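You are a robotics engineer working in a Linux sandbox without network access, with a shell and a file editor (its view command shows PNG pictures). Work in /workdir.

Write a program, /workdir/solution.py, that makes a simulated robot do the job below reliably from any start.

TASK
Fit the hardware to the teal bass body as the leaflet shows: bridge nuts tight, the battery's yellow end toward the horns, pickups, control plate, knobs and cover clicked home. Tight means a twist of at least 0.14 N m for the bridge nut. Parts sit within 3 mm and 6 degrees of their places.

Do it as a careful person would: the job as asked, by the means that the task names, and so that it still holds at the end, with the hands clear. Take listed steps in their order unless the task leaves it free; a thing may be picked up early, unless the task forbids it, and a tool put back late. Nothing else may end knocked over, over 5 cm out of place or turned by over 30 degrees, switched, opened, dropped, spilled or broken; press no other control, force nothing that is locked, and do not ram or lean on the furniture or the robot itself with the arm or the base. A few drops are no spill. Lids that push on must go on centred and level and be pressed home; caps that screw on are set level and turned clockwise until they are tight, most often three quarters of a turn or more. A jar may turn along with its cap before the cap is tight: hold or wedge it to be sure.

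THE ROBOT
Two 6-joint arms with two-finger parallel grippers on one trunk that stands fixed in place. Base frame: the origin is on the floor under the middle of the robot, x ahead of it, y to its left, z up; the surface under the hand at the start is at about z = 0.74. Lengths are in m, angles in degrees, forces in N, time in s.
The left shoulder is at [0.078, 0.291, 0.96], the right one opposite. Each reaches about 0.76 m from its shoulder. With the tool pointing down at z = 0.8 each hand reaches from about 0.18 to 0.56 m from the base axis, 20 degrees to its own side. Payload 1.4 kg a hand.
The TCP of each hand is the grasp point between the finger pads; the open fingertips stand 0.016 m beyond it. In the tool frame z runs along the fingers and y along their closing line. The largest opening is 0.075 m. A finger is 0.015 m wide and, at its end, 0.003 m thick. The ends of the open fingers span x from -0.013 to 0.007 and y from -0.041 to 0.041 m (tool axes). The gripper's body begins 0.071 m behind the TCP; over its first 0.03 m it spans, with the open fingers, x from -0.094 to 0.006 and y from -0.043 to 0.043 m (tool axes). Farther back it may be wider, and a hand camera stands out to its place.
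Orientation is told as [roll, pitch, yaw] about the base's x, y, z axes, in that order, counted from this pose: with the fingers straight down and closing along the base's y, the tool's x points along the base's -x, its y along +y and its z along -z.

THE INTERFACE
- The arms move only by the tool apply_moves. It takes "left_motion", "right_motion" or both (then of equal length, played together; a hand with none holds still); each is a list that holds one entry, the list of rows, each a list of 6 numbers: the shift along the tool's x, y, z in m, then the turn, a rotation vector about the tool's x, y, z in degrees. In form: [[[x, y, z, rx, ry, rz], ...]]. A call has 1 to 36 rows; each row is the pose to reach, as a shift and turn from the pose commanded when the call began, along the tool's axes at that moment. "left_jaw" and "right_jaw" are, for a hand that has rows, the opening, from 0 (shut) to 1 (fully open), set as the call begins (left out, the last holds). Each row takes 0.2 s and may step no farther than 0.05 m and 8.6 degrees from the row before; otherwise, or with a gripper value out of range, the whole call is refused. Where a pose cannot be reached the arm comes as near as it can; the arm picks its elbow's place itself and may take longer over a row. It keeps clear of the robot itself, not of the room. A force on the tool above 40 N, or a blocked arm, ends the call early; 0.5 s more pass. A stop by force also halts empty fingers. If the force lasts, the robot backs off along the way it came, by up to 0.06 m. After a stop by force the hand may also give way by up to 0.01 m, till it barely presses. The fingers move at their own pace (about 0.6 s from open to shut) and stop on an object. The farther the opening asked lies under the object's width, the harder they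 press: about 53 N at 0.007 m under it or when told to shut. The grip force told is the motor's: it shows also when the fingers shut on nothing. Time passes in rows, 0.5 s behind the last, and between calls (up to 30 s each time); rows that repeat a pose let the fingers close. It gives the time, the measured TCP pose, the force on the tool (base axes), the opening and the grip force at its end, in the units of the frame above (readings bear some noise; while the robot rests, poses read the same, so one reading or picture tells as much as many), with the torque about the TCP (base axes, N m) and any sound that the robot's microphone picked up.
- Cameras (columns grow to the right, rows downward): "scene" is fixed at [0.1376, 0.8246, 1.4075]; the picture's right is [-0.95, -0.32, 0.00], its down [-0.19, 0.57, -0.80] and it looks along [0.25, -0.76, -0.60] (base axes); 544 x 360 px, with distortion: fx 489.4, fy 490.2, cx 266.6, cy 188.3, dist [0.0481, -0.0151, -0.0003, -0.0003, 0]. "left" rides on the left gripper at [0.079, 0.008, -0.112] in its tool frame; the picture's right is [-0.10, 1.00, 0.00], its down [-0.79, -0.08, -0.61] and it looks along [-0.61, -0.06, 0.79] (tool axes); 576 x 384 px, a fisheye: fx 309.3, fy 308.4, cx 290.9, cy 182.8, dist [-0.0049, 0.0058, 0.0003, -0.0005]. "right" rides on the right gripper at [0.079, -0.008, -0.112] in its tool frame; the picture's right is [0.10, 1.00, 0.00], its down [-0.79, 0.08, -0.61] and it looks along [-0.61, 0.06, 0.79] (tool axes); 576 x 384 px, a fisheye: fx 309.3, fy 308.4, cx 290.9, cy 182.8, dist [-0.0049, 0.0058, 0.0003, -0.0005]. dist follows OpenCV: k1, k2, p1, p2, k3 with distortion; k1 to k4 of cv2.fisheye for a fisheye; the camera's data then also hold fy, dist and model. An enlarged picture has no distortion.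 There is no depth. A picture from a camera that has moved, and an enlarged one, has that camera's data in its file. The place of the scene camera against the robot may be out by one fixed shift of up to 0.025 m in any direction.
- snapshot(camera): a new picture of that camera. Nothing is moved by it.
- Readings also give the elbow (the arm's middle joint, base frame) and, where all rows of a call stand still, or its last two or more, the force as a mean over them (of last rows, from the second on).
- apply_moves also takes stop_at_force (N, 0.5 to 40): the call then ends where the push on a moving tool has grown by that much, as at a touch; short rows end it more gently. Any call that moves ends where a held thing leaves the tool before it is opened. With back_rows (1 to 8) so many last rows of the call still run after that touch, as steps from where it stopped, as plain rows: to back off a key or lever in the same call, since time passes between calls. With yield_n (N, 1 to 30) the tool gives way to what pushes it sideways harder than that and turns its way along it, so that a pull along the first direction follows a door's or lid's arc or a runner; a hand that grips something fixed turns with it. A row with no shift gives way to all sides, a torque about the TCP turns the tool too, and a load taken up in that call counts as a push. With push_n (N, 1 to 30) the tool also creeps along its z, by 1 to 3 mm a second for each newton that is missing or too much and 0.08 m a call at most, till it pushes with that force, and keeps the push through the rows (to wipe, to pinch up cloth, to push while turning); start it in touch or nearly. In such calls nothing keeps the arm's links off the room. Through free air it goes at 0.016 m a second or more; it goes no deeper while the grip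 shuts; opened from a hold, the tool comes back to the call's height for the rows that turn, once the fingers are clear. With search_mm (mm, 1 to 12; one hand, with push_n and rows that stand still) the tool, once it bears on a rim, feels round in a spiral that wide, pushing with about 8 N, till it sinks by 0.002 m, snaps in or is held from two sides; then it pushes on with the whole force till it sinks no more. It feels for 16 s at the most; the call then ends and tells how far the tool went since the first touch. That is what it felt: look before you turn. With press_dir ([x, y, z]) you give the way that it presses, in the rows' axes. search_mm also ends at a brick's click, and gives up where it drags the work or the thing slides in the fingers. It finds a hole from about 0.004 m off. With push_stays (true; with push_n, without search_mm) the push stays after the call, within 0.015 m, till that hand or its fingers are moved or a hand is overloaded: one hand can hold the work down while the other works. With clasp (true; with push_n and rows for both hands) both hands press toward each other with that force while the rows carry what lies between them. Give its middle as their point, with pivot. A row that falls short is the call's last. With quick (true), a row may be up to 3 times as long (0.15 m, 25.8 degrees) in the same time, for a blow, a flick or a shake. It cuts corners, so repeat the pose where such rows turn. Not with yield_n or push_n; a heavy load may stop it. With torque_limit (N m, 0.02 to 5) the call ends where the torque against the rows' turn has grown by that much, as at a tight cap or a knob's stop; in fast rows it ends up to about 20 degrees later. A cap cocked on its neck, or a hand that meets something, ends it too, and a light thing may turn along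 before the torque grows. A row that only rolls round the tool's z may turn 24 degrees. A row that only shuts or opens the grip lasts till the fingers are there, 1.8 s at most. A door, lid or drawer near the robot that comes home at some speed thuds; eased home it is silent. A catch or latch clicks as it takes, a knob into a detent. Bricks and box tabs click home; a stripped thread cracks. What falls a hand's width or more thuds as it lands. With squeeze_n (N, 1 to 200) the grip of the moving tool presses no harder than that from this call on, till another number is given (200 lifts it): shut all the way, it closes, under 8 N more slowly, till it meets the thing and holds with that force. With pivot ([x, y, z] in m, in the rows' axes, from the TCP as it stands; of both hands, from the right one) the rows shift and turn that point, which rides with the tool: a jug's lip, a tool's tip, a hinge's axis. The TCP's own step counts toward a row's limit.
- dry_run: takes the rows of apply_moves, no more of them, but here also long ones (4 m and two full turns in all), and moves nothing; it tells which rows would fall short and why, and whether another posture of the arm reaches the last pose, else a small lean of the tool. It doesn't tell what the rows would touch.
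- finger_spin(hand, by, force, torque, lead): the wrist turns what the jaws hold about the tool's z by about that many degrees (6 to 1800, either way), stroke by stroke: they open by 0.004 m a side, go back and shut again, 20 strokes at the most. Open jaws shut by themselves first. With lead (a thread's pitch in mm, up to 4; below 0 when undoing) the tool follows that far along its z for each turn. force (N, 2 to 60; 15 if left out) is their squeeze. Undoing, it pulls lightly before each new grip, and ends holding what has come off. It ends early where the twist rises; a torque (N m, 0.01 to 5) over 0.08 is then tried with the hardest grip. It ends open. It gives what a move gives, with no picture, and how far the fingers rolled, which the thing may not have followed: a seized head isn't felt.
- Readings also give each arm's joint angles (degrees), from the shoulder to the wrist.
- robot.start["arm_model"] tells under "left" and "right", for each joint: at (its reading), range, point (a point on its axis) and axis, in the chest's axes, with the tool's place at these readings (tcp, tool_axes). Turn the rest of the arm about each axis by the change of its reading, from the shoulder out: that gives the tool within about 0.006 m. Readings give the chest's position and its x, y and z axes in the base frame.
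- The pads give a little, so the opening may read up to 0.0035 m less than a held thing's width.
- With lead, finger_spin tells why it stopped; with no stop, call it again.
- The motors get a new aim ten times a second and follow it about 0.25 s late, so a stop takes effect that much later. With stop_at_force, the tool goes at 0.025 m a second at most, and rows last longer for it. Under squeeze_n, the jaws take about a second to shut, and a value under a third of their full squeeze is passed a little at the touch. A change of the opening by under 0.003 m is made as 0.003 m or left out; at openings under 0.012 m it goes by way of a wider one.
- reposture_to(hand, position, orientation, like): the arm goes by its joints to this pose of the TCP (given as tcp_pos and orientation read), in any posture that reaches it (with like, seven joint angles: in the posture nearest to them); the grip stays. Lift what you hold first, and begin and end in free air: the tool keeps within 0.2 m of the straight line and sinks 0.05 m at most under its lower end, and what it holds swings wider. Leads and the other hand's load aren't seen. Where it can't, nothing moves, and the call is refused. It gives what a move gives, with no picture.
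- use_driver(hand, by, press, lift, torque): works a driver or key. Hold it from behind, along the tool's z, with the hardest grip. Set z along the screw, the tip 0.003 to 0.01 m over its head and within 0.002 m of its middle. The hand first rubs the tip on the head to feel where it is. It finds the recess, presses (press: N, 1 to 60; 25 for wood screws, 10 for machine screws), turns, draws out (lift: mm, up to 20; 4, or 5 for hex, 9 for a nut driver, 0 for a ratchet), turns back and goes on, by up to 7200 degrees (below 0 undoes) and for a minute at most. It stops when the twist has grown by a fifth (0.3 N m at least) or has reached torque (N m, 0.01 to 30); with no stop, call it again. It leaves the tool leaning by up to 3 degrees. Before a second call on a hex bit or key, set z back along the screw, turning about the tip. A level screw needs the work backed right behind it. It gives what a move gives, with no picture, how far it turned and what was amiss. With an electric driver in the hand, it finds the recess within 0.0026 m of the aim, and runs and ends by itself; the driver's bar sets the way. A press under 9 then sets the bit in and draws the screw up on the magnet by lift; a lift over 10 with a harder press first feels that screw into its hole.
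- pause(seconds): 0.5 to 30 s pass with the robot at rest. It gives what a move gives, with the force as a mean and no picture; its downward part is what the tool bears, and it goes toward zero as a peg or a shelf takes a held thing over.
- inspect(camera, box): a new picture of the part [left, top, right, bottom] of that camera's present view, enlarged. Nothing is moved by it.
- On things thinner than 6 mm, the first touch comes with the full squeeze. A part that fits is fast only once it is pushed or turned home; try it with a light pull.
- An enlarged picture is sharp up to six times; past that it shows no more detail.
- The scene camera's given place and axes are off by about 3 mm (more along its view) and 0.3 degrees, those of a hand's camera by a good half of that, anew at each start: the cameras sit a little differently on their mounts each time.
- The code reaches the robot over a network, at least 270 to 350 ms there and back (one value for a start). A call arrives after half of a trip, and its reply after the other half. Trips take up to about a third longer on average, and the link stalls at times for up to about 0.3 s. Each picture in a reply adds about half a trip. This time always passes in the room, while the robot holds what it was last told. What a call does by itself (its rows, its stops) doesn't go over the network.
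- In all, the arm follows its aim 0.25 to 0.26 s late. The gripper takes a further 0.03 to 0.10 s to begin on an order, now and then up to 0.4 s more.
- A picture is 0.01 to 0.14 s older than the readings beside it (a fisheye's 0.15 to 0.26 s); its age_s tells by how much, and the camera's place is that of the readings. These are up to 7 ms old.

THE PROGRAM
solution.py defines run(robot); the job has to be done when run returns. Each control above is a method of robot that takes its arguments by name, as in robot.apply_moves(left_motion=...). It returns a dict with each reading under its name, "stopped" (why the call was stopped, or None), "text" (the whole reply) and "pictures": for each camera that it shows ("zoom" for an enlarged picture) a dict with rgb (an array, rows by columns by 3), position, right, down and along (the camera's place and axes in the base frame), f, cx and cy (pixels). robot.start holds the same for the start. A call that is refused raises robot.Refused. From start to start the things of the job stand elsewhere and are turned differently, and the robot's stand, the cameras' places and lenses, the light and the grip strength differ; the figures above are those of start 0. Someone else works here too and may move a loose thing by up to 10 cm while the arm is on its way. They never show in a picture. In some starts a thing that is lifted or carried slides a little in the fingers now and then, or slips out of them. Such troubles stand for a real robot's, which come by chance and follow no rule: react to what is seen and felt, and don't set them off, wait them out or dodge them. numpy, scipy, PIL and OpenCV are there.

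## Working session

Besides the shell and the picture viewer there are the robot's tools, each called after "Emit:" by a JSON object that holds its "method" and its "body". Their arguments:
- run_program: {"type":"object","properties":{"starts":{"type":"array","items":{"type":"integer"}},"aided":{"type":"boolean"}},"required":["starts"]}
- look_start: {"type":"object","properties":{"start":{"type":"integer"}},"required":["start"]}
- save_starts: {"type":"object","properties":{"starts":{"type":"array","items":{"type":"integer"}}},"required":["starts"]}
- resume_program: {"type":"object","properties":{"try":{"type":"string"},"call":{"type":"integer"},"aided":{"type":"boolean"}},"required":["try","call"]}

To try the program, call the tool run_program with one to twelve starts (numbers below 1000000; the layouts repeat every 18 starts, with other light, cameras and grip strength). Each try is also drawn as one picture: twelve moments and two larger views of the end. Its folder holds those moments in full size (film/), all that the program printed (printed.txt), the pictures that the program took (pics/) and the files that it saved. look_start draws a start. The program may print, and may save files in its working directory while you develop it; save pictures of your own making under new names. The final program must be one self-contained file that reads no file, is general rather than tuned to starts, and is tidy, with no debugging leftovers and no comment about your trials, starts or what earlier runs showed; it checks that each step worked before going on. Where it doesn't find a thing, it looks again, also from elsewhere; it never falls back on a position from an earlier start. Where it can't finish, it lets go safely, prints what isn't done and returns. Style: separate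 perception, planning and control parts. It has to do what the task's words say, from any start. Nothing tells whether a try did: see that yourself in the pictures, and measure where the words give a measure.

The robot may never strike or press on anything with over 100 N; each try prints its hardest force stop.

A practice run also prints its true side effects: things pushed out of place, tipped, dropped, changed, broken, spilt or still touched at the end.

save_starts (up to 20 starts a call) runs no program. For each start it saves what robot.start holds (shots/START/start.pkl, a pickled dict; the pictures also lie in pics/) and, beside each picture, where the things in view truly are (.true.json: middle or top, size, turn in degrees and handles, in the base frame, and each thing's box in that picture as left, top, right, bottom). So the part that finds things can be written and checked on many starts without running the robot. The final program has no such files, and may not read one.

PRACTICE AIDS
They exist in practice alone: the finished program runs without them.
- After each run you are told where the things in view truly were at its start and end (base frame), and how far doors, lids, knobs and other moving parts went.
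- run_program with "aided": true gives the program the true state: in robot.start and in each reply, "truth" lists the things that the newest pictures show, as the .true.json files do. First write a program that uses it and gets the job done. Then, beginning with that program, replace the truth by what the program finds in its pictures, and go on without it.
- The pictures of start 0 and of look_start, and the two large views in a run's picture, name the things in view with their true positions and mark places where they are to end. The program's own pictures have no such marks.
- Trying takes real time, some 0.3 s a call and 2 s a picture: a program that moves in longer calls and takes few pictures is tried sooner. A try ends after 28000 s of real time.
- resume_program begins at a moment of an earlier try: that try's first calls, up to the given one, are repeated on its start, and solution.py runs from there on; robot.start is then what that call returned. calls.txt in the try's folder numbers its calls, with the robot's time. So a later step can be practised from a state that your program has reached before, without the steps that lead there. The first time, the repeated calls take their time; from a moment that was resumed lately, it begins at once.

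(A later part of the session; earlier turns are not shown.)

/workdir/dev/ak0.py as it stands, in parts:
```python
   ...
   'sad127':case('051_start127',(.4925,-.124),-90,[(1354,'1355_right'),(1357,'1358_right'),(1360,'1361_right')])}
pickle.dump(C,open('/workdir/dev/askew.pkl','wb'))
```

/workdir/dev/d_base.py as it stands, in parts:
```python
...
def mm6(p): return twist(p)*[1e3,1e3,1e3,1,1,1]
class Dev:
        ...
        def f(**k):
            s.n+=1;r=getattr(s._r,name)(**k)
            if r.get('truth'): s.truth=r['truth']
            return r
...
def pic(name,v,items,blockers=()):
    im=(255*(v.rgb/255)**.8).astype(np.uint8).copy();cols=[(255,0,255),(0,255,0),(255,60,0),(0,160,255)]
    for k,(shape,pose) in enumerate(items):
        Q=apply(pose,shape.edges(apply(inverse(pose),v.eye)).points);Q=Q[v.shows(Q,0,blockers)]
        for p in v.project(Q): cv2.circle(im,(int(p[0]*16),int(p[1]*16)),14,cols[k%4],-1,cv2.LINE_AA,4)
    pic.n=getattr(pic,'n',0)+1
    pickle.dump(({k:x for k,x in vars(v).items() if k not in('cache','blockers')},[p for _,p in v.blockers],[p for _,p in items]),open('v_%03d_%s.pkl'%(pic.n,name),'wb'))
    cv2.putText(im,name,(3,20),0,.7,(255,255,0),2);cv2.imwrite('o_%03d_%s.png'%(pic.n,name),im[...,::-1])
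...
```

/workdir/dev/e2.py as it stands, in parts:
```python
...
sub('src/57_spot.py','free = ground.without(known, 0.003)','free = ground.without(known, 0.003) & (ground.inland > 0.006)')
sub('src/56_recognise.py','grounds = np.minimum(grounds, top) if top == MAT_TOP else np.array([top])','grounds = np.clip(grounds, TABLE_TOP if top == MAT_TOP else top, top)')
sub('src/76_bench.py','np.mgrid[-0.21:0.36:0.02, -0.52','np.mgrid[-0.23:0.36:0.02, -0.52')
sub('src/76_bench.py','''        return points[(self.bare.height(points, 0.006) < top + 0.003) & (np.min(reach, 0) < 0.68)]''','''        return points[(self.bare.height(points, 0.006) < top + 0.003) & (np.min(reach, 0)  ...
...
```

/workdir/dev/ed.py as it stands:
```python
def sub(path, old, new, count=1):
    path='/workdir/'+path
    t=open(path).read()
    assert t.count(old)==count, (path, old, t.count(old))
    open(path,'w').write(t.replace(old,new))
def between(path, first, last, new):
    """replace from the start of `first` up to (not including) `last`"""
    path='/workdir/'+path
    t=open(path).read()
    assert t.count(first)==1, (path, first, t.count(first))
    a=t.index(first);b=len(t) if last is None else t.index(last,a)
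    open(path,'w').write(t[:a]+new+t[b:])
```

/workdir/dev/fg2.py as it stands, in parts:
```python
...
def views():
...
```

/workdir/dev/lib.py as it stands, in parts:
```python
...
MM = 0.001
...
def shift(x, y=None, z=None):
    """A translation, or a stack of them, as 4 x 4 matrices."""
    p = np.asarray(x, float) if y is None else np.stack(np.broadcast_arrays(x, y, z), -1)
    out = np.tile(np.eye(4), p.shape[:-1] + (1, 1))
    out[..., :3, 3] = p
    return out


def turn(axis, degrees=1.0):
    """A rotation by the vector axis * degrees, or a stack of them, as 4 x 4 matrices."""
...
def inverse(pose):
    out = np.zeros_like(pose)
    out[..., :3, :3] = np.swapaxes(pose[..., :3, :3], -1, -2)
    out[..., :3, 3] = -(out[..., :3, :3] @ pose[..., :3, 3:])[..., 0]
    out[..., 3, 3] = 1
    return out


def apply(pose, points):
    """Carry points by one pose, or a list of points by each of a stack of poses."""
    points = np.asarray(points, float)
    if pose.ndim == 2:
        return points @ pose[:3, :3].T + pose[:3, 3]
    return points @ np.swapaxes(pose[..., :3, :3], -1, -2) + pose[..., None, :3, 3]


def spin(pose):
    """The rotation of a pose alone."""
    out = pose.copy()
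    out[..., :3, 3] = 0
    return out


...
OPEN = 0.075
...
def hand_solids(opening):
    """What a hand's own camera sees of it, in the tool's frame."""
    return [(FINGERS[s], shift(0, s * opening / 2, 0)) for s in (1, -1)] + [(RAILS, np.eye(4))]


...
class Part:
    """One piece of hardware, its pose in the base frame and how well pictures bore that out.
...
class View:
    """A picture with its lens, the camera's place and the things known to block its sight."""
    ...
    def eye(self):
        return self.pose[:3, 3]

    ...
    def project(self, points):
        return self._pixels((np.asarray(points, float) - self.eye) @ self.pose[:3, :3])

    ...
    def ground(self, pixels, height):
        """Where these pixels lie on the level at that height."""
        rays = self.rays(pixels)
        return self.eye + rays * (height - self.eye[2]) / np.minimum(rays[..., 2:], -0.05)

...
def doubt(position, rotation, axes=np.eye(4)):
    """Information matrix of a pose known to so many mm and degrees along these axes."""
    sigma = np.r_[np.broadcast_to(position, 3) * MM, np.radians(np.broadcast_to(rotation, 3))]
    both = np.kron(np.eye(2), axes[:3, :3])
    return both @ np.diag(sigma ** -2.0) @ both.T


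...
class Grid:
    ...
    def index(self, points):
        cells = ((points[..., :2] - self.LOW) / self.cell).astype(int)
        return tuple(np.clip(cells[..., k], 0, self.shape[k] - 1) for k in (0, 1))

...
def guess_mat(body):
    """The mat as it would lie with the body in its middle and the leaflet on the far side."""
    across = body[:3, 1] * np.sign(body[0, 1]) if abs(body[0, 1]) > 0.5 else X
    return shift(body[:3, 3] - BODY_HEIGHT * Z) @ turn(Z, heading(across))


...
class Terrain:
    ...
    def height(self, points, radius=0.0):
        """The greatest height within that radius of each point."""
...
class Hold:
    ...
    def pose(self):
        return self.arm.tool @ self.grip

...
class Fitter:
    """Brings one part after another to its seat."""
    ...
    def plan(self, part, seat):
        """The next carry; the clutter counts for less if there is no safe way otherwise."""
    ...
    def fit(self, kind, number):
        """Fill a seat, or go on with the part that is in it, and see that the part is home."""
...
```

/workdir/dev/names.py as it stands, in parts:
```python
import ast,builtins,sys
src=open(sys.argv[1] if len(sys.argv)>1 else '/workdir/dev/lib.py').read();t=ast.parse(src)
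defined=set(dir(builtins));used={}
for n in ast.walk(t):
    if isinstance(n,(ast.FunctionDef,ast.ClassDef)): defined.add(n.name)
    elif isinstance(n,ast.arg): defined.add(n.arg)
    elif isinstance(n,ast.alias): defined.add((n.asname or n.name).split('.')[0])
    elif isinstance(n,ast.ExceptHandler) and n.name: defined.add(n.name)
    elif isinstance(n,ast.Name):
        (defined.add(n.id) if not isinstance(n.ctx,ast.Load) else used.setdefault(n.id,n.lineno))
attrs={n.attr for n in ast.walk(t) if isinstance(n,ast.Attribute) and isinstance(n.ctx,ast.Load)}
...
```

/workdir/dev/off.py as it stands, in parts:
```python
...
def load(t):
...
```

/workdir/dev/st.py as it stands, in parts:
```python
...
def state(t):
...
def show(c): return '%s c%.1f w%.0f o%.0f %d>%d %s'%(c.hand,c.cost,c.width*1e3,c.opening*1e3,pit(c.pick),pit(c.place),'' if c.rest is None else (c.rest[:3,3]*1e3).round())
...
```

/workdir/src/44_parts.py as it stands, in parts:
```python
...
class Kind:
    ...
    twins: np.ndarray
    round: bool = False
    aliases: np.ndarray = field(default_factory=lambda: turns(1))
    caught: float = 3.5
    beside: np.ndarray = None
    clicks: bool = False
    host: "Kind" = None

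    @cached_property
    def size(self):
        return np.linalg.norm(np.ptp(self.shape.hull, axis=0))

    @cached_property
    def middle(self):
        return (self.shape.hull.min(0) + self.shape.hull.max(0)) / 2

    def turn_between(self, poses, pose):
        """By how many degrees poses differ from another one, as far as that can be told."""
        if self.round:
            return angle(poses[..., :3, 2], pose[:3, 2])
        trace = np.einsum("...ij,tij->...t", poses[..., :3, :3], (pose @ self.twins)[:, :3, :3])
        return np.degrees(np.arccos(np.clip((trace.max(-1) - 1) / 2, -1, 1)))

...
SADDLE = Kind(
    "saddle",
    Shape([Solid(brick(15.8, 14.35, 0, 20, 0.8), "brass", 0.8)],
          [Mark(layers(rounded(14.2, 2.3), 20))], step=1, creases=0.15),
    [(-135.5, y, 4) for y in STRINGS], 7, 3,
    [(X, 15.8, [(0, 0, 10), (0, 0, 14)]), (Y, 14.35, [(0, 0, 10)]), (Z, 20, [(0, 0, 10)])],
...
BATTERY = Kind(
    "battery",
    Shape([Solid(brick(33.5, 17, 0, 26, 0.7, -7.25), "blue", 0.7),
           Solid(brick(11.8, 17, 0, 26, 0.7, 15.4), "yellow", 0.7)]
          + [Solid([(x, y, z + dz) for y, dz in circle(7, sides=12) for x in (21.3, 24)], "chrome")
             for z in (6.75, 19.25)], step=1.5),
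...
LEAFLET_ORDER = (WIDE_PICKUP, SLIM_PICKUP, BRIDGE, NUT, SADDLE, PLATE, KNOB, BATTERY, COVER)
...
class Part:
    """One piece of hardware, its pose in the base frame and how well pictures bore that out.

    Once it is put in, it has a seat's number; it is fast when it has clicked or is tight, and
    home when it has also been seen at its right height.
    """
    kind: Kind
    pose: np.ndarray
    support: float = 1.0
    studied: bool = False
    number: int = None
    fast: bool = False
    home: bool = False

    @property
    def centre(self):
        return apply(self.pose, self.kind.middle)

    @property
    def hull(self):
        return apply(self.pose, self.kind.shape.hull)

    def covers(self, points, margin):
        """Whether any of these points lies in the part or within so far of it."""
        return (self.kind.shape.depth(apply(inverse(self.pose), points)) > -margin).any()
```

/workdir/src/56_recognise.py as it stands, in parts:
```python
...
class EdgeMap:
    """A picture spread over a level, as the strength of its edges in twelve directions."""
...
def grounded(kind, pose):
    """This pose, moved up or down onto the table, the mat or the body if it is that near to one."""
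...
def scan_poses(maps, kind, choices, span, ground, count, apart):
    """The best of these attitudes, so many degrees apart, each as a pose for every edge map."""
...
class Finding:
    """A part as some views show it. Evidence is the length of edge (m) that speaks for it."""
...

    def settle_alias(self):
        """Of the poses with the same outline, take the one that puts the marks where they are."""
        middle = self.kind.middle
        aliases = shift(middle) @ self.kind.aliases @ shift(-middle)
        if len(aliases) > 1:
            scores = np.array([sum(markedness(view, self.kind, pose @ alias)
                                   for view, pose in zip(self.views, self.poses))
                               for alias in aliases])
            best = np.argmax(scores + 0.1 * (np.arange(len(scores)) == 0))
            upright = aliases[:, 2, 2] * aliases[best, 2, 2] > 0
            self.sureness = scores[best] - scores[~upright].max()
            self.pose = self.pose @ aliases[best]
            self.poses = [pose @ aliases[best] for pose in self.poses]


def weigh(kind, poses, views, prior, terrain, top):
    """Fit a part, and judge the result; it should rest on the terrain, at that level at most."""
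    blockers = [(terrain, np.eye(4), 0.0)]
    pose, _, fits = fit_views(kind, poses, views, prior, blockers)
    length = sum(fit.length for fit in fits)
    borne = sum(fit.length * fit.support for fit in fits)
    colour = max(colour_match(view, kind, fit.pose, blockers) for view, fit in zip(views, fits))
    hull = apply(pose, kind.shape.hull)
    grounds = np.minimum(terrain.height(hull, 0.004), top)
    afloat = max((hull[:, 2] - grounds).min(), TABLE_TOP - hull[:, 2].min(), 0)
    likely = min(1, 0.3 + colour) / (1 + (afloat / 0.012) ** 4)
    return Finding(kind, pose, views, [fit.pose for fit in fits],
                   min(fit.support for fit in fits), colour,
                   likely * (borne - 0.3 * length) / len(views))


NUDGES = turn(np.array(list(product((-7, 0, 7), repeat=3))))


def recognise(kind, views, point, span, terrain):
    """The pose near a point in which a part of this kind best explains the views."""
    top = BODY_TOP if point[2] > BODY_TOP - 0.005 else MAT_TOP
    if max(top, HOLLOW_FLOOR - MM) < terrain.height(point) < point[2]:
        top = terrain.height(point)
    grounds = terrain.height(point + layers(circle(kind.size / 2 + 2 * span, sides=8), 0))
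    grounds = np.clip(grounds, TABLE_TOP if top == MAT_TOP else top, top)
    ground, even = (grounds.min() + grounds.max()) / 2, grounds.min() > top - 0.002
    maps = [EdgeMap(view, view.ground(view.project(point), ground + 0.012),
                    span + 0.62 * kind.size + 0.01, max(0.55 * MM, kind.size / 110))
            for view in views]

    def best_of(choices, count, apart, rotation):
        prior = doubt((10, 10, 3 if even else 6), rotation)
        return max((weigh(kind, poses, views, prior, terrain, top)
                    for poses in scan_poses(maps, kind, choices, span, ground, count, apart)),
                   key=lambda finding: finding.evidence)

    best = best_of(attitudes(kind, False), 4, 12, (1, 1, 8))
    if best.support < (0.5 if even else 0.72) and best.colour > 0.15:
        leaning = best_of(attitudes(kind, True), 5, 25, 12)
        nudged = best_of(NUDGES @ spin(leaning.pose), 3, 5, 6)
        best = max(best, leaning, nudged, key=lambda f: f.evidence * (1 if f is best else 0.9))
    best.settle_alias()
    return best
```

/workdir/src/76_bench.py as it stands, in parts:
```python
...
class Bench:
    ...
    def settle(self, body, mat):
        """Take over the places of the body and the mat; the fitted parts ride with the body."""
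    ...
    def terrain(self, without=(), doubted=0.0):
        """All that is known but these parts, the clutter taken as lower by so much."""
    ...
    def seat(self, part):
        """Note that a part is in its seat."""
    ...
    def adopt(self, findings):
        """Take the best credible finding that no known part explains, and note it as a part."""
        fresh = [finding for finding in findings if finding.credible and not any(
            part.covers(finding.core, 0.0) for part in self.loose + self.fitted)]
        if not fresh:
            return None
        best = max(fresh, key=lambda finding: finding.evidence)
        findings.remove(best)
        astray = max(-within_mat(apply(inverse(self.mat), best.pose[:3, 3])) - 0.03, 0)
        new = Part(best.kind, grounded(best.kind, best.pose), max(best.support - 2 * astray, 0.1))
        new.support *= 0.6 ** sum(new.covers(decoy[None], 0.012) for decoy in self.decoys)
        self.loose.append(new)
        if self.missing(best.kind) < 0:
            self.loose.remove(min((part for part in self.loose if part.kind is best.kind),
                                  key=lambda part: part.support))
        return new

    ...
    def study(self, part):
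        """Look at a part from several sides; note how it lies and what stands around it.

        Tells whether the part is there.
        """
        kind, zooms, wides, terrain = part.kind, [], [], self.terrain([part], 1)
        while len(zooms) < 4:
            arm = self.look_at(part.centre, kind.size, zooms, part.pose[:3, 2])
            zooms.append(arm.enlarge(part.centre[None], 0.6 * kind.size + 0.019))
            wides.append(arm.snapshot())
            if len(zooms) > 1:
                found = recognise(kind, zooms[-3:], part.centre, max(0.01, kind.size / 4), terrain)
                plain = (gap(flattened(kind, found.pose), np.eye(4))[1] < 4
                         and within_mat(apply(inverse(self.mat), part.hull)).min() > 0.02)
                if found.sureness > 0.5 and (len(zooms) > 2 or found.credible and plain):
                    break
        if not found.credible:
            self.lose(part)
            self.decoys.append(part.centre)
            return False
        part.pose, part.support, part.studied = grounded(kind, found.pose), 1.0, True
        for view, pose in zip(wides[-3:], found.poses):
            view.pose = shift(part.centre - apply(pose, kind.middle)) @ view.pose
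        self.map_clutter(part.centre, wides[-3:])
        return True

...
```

```bash
cd /workdir/dev && cat > /tmp/e3.py <<'E'
from ed import *
R='src/56_recognise.py'
sub(R,'''    likely = min(1, 0.3 + colour) / (1 + (afloat / 0.012) ** 4)
    return Finding(kind, pose, views, [fit.pose for fit in fits],
''','''    core = apply(pose, kind.core)
    buried = ((core[:, 2] > top) & (core[:, 2] < terrain.height(core))).mean()
    likely = min(1, 0.3 + colour) / (1 + (afloat / 0.012) ** 4 + (buried / 0.4) ** 4)
    return Finding(kind, pose, views, [fit.pose for fit in fits],
''')
between(R,'    @property\n    def core(self):','    def settle_alias(self):','')
sub('src/44_parts.py','''    def turn_between(self''','''    @cached_property
    def core(self):
        """Points well within the part."""
        return (self.shape.skin + self.middle) / 2

    def turn_between(self''')
sub('src/76_bench.py','''not any(
            part.covers(finding.core, 0.0) for part in self.loose + self.fitted)]''','''not any(
            part.covers(apply(finding.pose, finding.kind.core), 0.0)
            for part in self.loose + self.fitted)]''')
sub(R,'''NUDGES = turn(np.array(list(product((-7, 0, 7), repeat=3))))
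''','''NUDGES = turn(np.array(list(product((-7, 0, 7), repeat=3))))
TIPS = np.vstack([turn(axis, np.arange(-90, 91, 10)) for axis in (X, Y)])


def edge_maps(kind, views, point, level, span):
    return [EdgeMap(view, view.ground(view.project(point), level), span + 0.62 * kind.size + 0.01,
                    max(0.55 * MM, kind.size / 110)) for view in views]


def recognise_askew(kind, views, seat, terrain):
    """The pose in which a part that is stuck in the mouth of a seat best explains the views."""
    span, rim = 0.012 + kind.size / 6, seat[2, 3] + kind.entry * MM
    point = np.r_[seat[:2, 3], rim + 0.005]
    maps, prior = edge_maps(kind, views, point, point[2], span), doubt((10, 10, 8), 7)

    def best_of(choices, count, apart):
        return max((weigh(kind, poses, views, prior, terrain, rim) for ground in (seat[2, 3], rim)
                    for poses in scan_poses(maps, kind, choices, span, ground, count, apart)),
                   key=lambda finding: finding.evidence)

    tipped = best_of(spin(seat) @ TIPS, 6, 12)
    best = max(tipped, best_of(NUDGES @ spin(tipped.pose), 2, 5), key=lambda f: f.evidence)
    best.settle_alias()
    return best
''')
sub(R,'''    maps = [EdgeMap(view, view.ground(view.project(point), ground + 0.012),
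                    span + 0.62 * kind.size + 0.01, max(0.55 * MM, kind.size / 110))
            for view in views]
''','''    maps = edge_maps(kind, views, point, ground + 0.012, span)
''')
E
PYTHONPATH=. python3 /tmp/e3.py && cd .. && python3 dev/build.py && cd dev && cat > ak1.py <<'E'
from st import *
b=state('2750.1');C=pickle.load(open('askew.pkl','rb'));os.makedirs('/tmp/ak',exist_ok=True);os.chdir('/tmp/ak');os.system('rm -f /tmp/ak/*')
def mk(d,bl):
    v=View.__new__(View);vars(v).update(d);v.cache={};v.blockers=[(s,p) for (s,_),p in zip(hand_solids(OPEN),bl)];return v
allp=list(b.fitted)
for name,kind,num,skip in(('bat131',BATTERY,0,[]),('bat129',BATTERY,0,[]),('sad127',SADDLE,0,[]),('sad127',SADDLE,1,[]),('sad127',SADDLE,1,[0])):
    body,vs=C[name];views=[mk(*v) for v in vs];b.fitted=allp;b.settle(body,guess_mat(body));b.loose=[]
    last=LEAFLET_ORDER.index(kind)
    b.fitted=[p for p in allp if LEAFLET_ORDER.index(p.kind)<=last and not(p.kind is kind and p.number in [num]+skip)]
    T=b.terrain(doubted=1);seat=b.body@kind.seat(num)
    for vv in(views[:2],views):
        t=time.time();f=recognise_askew(kind,vv,seat,T)
        print(name,num,len(vv),'sup %.2f col %.2f ev %.2f'%(f.support,f.colour,f.evidence/kind.size),f.credible,mm6(inverse(seat)@f.pose@shift(kind.middle)).round(1),'%.1fs'%(time.time()-t))
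    for v,p in zip(views,f.poses): pic(name,v,[(kind.shape,p)],[(T,np.eye(4),0)])
E
OMP_NUM_THREADS=1 python3 ak1.py && python3 mo2.py 6 260 '/tmp/ak/o_*.png'
```

```text
bat131 0 2 sup 0.66 col 1.00 ev 0.92 True [-3.8 -0.2 24.8  0.4 44.  -0.6] 1.7s
bat131 0 3 sup 0.64 col 1.00 ev 0.88 True [-4.   0.5 24.2  0.4 44.1 -0.5] 2.5s
bat129 0 2 sup 0.71 col 1.00 ev 1.62 True [-0.9 -2.6 32.  45.8 -0.7  0.3] 2.4s
bat129 0 3 sup 0.71 col 1.00 ev 1.60 True [-0.7 -2.8 32.8 46.3 -0.7  0.3] 3.0s
sad127 0 2 sup 0.55 col 0.86 ev 0.94 True [ 1.9 -0.7 14.  44.1  2.1 -1.9] 1.5s
sad127 0 3 sup 0.49 col 0.96 ev 0.89 True [ 0.1  2.1 13.5 49.  -0.7 -2.1] 2.1s
sad127 1 2 sup 0.46 col 0.87 ev 0.94 True [ 0.8  5.  14.4 46.9 -2.1 -0.7] 1.5s
sad127 1 3 sup 0.49 col 0.78 ev 0.86 True [ 0.5  2.3 13.7 43.6 -2.   0.1] 2.2s
sad127 1 2 sup 0.46 col 0.92 ev 0.94 True [ 0.8  5.  14.4 46.9 -2.1 -0.7] 1.5s
sad127 1 3 sup 0.52 col 0.89 ev 1.03 True [ 0.4 -2.4 10.  46.4 -1.1 -0.3] 2.2s
15
```

View /tmp/a.png

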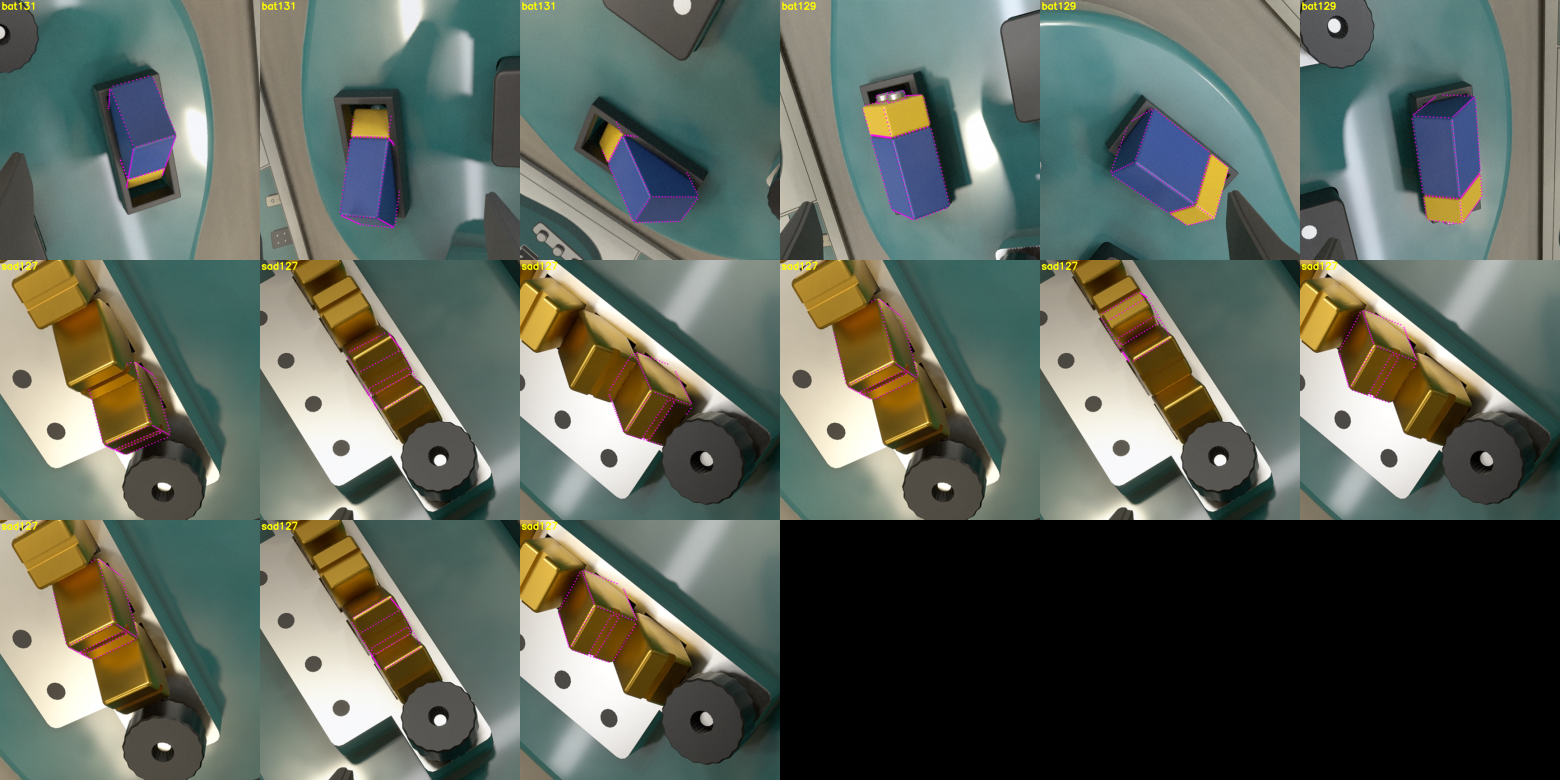

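```bash
cd /workdir/dev && cat > /tmp/e4.py <<'E'
from ed import *
R='src/56_recognise.py';B='src/76_bench.py'
sub(R,"span, rim = 0.012 + kind.size / 6,","span, rim = 0.004 + kind.size / 6,")
sub(R,'''key=lambda f: f.evidence * (1 if f is best else 0.9))
    best.settle_alias()
''','''key=lambda f: f.evidence * (1 if f is best else 0.9))
    best.settle_alias()
    best.pose = grounded(kind, best.pose)
''')
sub(B,"Part(best.kind, grounded(best.kind, best.pose), max(","Part(best.kind, best.pose, max(")
sub(B,"= grounded(kind, found.pose), 1.0, True","= found.pose, 1.0, True")
sub(B,'''        kind, zooms, wides, terrain = part.kind, [], [], self.terrain([part], 1)
''','''        kind, zooms, wides, terrain = part.kind, [], [], self.terrain([part], 1)
        seats = [seat for seat in self.body @ np.array([*map(kind.seat, range(len(kind.seats)))])
                 if np.linalg.norm((apply(seat, kind.middle) - part.centre)[:2]) < 0.009]
''')
sub(B,'''                found = recognise(kind, zooms[-3:], part.centre, max(0.01, kind.size / 4), terrain)
''','''                found = max([recognise(kind, zooms[-3:], part.centre, max(0.01, kind.size / 4),
                                       terrain)]
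                            + [recognise_askew(kind, zooms[-3:], seat, terrain) for seat in seats],
                            key=lambda finding: finding.evidence)
''')
E
PYTHONPATH=. python3 /tmp/e4.py && cd .. && python3 dev/build.py && cd dev && cat >> ak1.py <<'E'
    part=Part(kind,f.pose);b.loose=[part];F=Fitter(b);t=time.time();c=F.plan(part,seat)
    print('   plan',c and (('drag',c.risk) if isinstance(c,Drag) else (show(c),c.rough,c.risk)),'%.1fs'%(time.time()-t))
E
OMP_NUM_THREADS=1 python3 ak1.py; sed -n 1,260p ../src/64_grasps.py
```

```text
bat131 0 2 sup 0.66 col 1.00 ev 0.92 True [-3.8 -0.2 24.8  0.4 44.  -0.6] 1.8s
bat131 0 3 sup 0.64 col 1.00 ev 0.88 True [-4.   0.5 24.2  0.4 44.1 -0.5] 2.2s
   plan ('right c4.0 w18 o38 -49>-49 [385. -23. 792.]', True, np.float64(4.0424468423269415)) 11.2s
bat129 0 2 sup 0.71 col 1.00 ev 1.62 True [-0.9 -2.6 32.  45.8 -0.7  0.3] 1.7s
bat129 0 3 sup 0.71 col 1.00 ev 1.60 True [-0.7 -2.8 32.8 46.3 -0.7  0.3] 2.0s
   plan ('left c9.3 w48 o59 -31>15 [373. 289. 752.]', False, np.float64(3.4085602291534047)) 3.4s
sad127 0 2 sup 0.58 col 0.86 ev 1.10 True [ 0.5 -2.1 10.4 43.9  0.5  0.1] 1.3s
sad127 0 3 sup 0.58 col 0.86 ev 1.06 True [ 0.2 -1.9 10.1 44.   0.9 -0.1] 1.6s
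   plan ('right c7.0 w16 o27 -14>30 [ 397. -443.  752.]', False, np.float64(1.5920287239752404)) 5.6s
sad127 1 2 sup 0.61 col 0.87 ev 1.16 True [ 0.8 -3.7 10.5 46.7 -1.6 -0. ] 1.3s
sad127 1 3 sup 0.54 col 0.91 ev 1.03 True [ 0.3 -2.6 10.4 46.1 -1.2 -0.3] 1.8s
   plan ('right c4.2 w16 o27 -61>-15 ', False, np.float64(3.5075777493244917)) 0.2s
sad127 1 2 sup 0.56 col 0.90 ev 1.10 True [ 0.7 -4.  11.1 46.1 -1.8 -0.1] 1.3s
sad127 1 3 sup 0.53 col 0.97 ev 1.01 True [ 0.2 -3.  11.1 45.6 -1.4 -0.1] 1.8s
   plan ('right c4.2 w16 o27 -61>-15 ', False, np.float64(3.432094615048805)) 0.2s
# ======================================================================================
# Planning: grasps, and the way of a part to its seat
# ======================================================================================

PAD = MM * np.array([(x, 0, z) for z in np.arange(14, -11, -1.3)
                     for x in np.arange(6.5, -6.9 - 0.715 * (15 - z), -1.3)])
HOVER, WIDE, NARROW, RELEASE = 0.035, 0.011, 0.006, 0.005
OUT_OF_BOUNDS = 20


@dataclass
class Grasps:
    """Poses of the tool in a part's frame, the widths that they hold and how poorly."""
    tool: np.ndarray
    width: np.ndarray
    cost: np.ndarray


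@cache
def grasps_of(kind):
    rows = []
    for line, width, points in kind.grips:
        asides = (0, -4, 4) if kind.size < 0.04 else (0,)
        for side, point, bite, aside in product((1, -1), points, (0.5, 3.5, 7, 12), asides):
            start = np.roll(line, 1)
            tools = (frame(np.cross(side * line, start), side * line, start, np.array(point) * MM)
                     @ turn(Y, np.arange(0, 360, 7.5)) @ shift(aside * MM, 0, bite * MM - TIP))
            touch = kind.shape.depth(finger_points(tools, PAD, (width - 1.4) * MM)) > 0
            touch = touch.reshape(len(tools), 2, -1)
            count = touch.sum(2)
            middle = touch @ PAD / np.maximum(count, 1)[..., None]
            spread = np.sqrt((touch * ((PAD - middle[:, :, None]) ** 2).sum(-1)).sum(2)
                             / np.maximum(count, 1)).min(1)
            weight = apply(inverse(tools), kind.middle[None])[:, 0]
            lever = np.linalg.norm((weight - middle.mean(1))[:, ::2], axis=1)
            hand = np.concatenate([apply(tools, HAND_BLOCK)] + [
                finger_points(tools, np.vstack([FINGER_END, FINGER_ROOT]), (width + more) * MM)
                for more in (1, 9)], 1)
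            clear = kind.shape.depth(hand).max(1) < -0.3 * MM
            depth = TIP - np.where(touch, PAD[:, 2], TIP).min(2).max(1)
            cost = ((2.5 * MM + 0.08 * lever) / np.maximum(spread, 1e-5)
                    + 4 * MM / np.maximum(depth, 1e-5))
            for k in np.flatnonzero(clear & (count.min(1) >= 8) & (cost < 3.5)):
                rows.append((tools[k], width * MM, cost[k]))
    return Grasps(*(np.array(column) for column in zip(*rows)))


def upward(tools):
    """The direction along which the fingers can come and go without sweeping sideways.

    It is the steepest one, but for a slant that leads out from under the platform's edge.
    """
    slant = np.clip(0.7 - np.abs(tools[..., 0, 3:] - PLATFORM_FRONT) / 0.05, 0, 0.4)
    line, way = tools[..., :3, 1], Z + slant * X
    return unit(way - line * (line * way).sum(-1, keepdims=True))


def hovering(tools, height=HOVER):
    return shift(upward(tools) * height) @ tools


def lean_costs(tools):
    lean = angle(tools[..., :3, 2], -Z)
    return (lean / 55) ** 2 + np.maximum(lean - 60, 0) / 8


def stance_costs(terrain, arm, tools, opening):
    """How awkward it is to come down to each pose; infinite if it can't be done.

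    Without an arm, only the hand is judged.
    """
    shape, opening = tools.shape[:-2], np.broadcast_to(opening, tools.shape[:-2]).ravel()
    tools = tools.reshape(-1, 4, 4)
    costs = lean_costs(tools) + 3 * np.abs(tools[:, 2, 1])
    fits = (np.abs(tools[:, 2, 1]) < 0.55) & (tools[:, 2, 2] < 0.1)
    for height, margin in ((0, 0), (HOVER, 0.004)):
        poses, keep = hovering(tools[fits], height), np.flatnonzero(fits)
        if arm is None:
            fits[keep] = hand_fits(terrain, poses, opening[keep], margin)
        else:
            q = arm.solve(poses)
            costs[keep] += 2 / np.maximum(arm.slack(q), 1)
            fits[keep] = arm_fits(terrain, arm, q, opening[keep], margin) & (arm.slack(q) > 3)
    costs[fits] += 0.8 * ~hand_fits(terrain, tools[fits], opening[fits], 0.002)
    likeness = sum((np.linalg.norm((tools - pose)[:, :3, 3], axis=1) < 0.03)
                   * np.exp(-2 * ((tools - pose)[:, :3, :3] ** 2).sum((1, 2)))
                   for pose in terrain.shunned)
    return np.where(fits, costs + 3 * np.minimum(likeness, 3), np.inf).reshape(shape)


def approach(terrain, arm, tool, opening, load=None, least=HOVER):
    """The angles at the lowest pose over this one to which the hand can safely travel."""
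    q = arm.solve(np.array([hovering(tool, least + more) for more in np.arange(0, 0.05, 0.008)]))
    fits = [arm_fits(terrain, arm, q, opening, margin, load) for margin in (0.008, 0.004)]
    return q[np.argmax(np.sum(fits, 0))]


def cheapest(costs, tools):
    """The least cost along the first axis, and the tool's pose that goes with it."""
    best, index = costs.argmin(0), np.arange(costs.shape[1])
    return costs[best, index], tools[best, index]


def best_stances(terrain, arm, kind, pose, spare):
    """For each grasp of a part in this pose or a twin of it, the least cost and the tool's pose."""
    grasps = grasps_of(kind)
    tools = pose @ kind.twins[:, None] @ grasps.tool
    return cheapest(stance_costs(terrain, arm, tools, grasps.width + spare), tools)


class Rest:
    """A part lying on one of its faces on open ground at the origin, and each grasp's costs there.

    It can be set down somewhat tipped about the closing line, as long as it falls onto that face.
    """

    def __init__(self, kind, up):
        grasps, hull = grasps_of(kind), kind.shape.hull - kind.middle
        self.pose = lay_down(kind, swing(up, Z), np.zeros(3))
        ground = Terrain.flat(0)
        self.take_cost, self.take = best_stances(ground, None, kind, self.pose, WIDE)

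        def heights(attitudes):
            return -(attitudes[..., 2, :3] @ hull.T).min(-1)

        tips = np.arange(1, 46.0)
        rising = np.diff(heights(turn(np.array([X, -X, Y, -Y])[:, None], tips) @ self.pose)) > 0
        self.unsteadiness = 0.0 if kind.round else 12 / (1 + np.cumprod(rising, 1).sum(1).min())
        tools = self.pose @ kind.twins[:, None] @ grasps.tool
        poses = self.pose @ kind.twins[(10 * np.abs(tools[..., 2, 1]) + tools[..., 2, 2]).argmin(0)]
        lines, costs, tools = (poses @ grasps.tool)[:, :3, 1], [], []
        for tip in (0, -4, 4, -8, 8, -15, 15):
            far, farther = (heights(turn(lines, share * tip) @ poses) for share in (2, 2.2))
            tipped = spin(turn(lines, tip) @ poses)
            tools.append(shift(0, 0, heights(tipped)) @ tipped @ shift(-kind.middle) @ grasps.tool)
            cost = stance_costs(ground, None, tools[-1], grasps.width + WIDE) + abs(tip) / 10
            costs.append(np.where(farther >= far, cost + self.unsteadiness, np.inf))
        self.put_cost, self.put = cheapest(np.array(costs), np.array(tools))


@cache
def rests_of(kind):
    return [Rest(kind, up) for up in kind.faces]


def resting_places(terrain, kind, pose, count=4):
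    """Frames in which the part, posed so, lies well supported and clear of everything.

    For each heading there are some on either side of the mat and some on the body, spread out,
    with much room about them and in easy reach.
    """
    skin = apply(pose, np.vstack([kind.shape.hull, kind.shape.skin]))
    feet = skin[skin[:, 2] < 0.001] * 1.1 + 0.003 * unit(skin[skin[:, 2] < 0.001])
    places = []
    for height, sides in ((MAT_TOP, (1, -1)), (BODY_TOP, (0,))):
        room = terrain.level_room(height)[::6, ::6]
        spots, room = Terrain.GRID.points(height)[::6, ::6][room > 0.016], room[room > 0.016]
        worth = np.minimum(room, 0.06) - 0.15 * np.hypot(spots[:, 0] - 0.38, 0.4 * spots[:, 1])
        for tries in shift(spots) @ turns(24)[:, None]:
            fits = (terrain.height(apply(tries, skin[::3]), 0.01) < height + 0.001).all(1)
            fits[fits] = (terrain.height(apply(tries[fits], feet)) > height - 0.001).all(1)
            for side in sides:
                left = fits & (side * spots[:, 1] >= 0)
                for _ in range(count):
                    if left.any():
                        best = np.flatnonzero(left)[worth[left].argmax()]
                        left &= np.linalg.norm(spots - spots[best], axis=1) > 0.06
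                        places.append(tries[best])
    return np.array(places).reshape(-1, 4, 4)


@dataclass
class Carry:
    """Take a part with the tool at one pose and bring it to another, where it then lies so.

    The risk is that of the taking. A rough carry only pinches the part, whatever its faces.
    """
    cost: float
    risk: float
    hand: str
    grasp: np.ndarray
    width: float
    opening: float
    pick: np.ndarray
    place: np.ndarray
    rest: np.ndarray = None
    rough: bool = False


def flattened(kind, pose):
    """The rotation that would put a part onto the face that it is nearest to lying on."""
    ups = (pose @ kind.twins)[:, :3, :3] @ np.transpose(kind.faces)
    return swing(max(np.swapaxes(ups, 1, 2).reshape(-1, 3), key=lambda up: up[2]), Z)


def pick_stances(terrain, arm, part):
    """For each grasp of a part as it lies: the least cost, the tool's pose and the opening."""
    grasps = grasps_of(part.kind)
    openings = np.minimum(grasps.width + [[WIDE], [NARROW]], OPEN)
    costs, tools = map(np.array, zip(*(
        best_stances(terrain, arm, part.kind, part.pose, opening - grasps.width)
        for opening in openings)))
    costs = costs + grasps.cost + [[0], [1]]
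    return *cheapest(costs, tools), cheapest(costs, openings)[1]


def seat_stances(terrain, arm, kind, seat):
    """For each grasp, the cost of putting the part into its seat, and the tool's pose when home."""
    raised = shift(0, 0, kind.let_go * MM)
    costs, tools = best_stances(terrain, arm, kind, raised @ seat, RELEASE)
    tools, fits = inverse(raised) @ tools, np.isfinite(costs)
    costs[fits] += 0.4 * ~hand_fits(terrain, tools[fits], grasps_of(kind).width[fits] + RELEASE)
    if kind.clicks:
        points = np.tile(apply(seat, kind.middle), (fits.sum(), 1))
        costs[fits] += 0.4 * ~can_press(arm, tools[fits], points)
    slant = angle(apply(tools, CAMERA_STALK[:1])[:, 0] - seat[:3, 3], Z)
    costs += (np.maximum(slant - 42, 0) / 12) ** 2 + (grasps_of(kind).width > 0.055)
    return 1.5 * costs, tools


def plan_carry(terrain, arms, part, seat, extra=3.0, choice=24):
    """The first carry on the part's best way to its seat; each further one costs so much extra.

    Where no grasp serves both ends, the part is set down in between, to be taken anew.
    """
    kind, grasps, hands = part.kind, grasps_of(part.kind), list(arms)
    seat_cost, seat_tool = map(np.array, zip(*(seat_stances(terrain, arms[hand], kind, seat)
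                                               for hand in hands)))
    pick_cost, pick_tool, opening = map(np.array, zip(*(
        pick_stances(terrain, arms[hand], part) for hand in hands)))

    def carry(cost, h, g, place, rest=None):
        return Carry(cost, pick_cost[h, g], hands[h], grasps.tool[g], grasps.width[g],
                     opening[h, g], pick_tool[h, g], place, rest)

    def shortlist(costs):
        order = np.argsort(costs, axis=1)[:, :choice]
        return [(h, row[np.isfinite(costs[h, row])]) for h, row in enumerate(order)]

    if not np.isfinite(pick_cost.min() + seat_cost.min()):
        return None
    h, g = np.unravel_index((pick_cost + seat_cost).argmin(), pick_cost.shape)
    best = carry((pick_cost + seat_cost)[h, g], h, g, seat_tool[h, g])
    if best.cost <= pick_cost.min() + seat_cost.min() + extra + 1:
        return best

    rests, onward = rests_of(kind), seat_cost
    for _ in range(3):
        for rest in rests:
            remaining = (rest.take_cost + grasps.cost + onward).min() + extra
            onward = np.minimum(onward, rest.put_cost + remaining + 2)
    for rest in rests:
        places = resting_places(terrain, kind, rest.pose)
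        second = np.full(len(places), np.inf)
        for h, gs in shortlist(rest.take_cost + grasps.cost + onward):
            costs = stance_costs(terrain, arms[hands[h]], places[:, None] @ rest.take[gs],
                                 grasps.width[gs] + WIDE) + grasps.cost[gs] + onward[h, gs]
            second = np.minimum(second, costs.min(1, initial=np.inf) + extra)
        unmoved = (np.linalg.norm((places[:, :3, 3] - part.centre)[:, :2], axis=1) / 0.08
                   + kind.turn_between(places @ rest.pose, part.pose) / 60)
```

```bash
cd /workdir && ls && wc -l src/*.py && python3 dev/names.py
```

```text
dev
pics
runs
shots
solution.py
src
start0
    31 src/00_head.py
    97 src/10_geometry.py
    92 src/20_arm.py
   189 src/30_shapes.py
    81 src/40_models.py
   177 src/44_parts.py
   249 src/50_views.py
   237 src/54_body.py
   288 src/56_recognise.py
   195 src/57_spot.py
   256 src/60_terrain.py
   421 src/64_grasps.py
   219 src/70_control.py
   360 src/76_bench.py
   520 src/80_handling.py
    81 src/90_job.py
  3493 total
undefined {}
unused []
unused attrs []
long []
```

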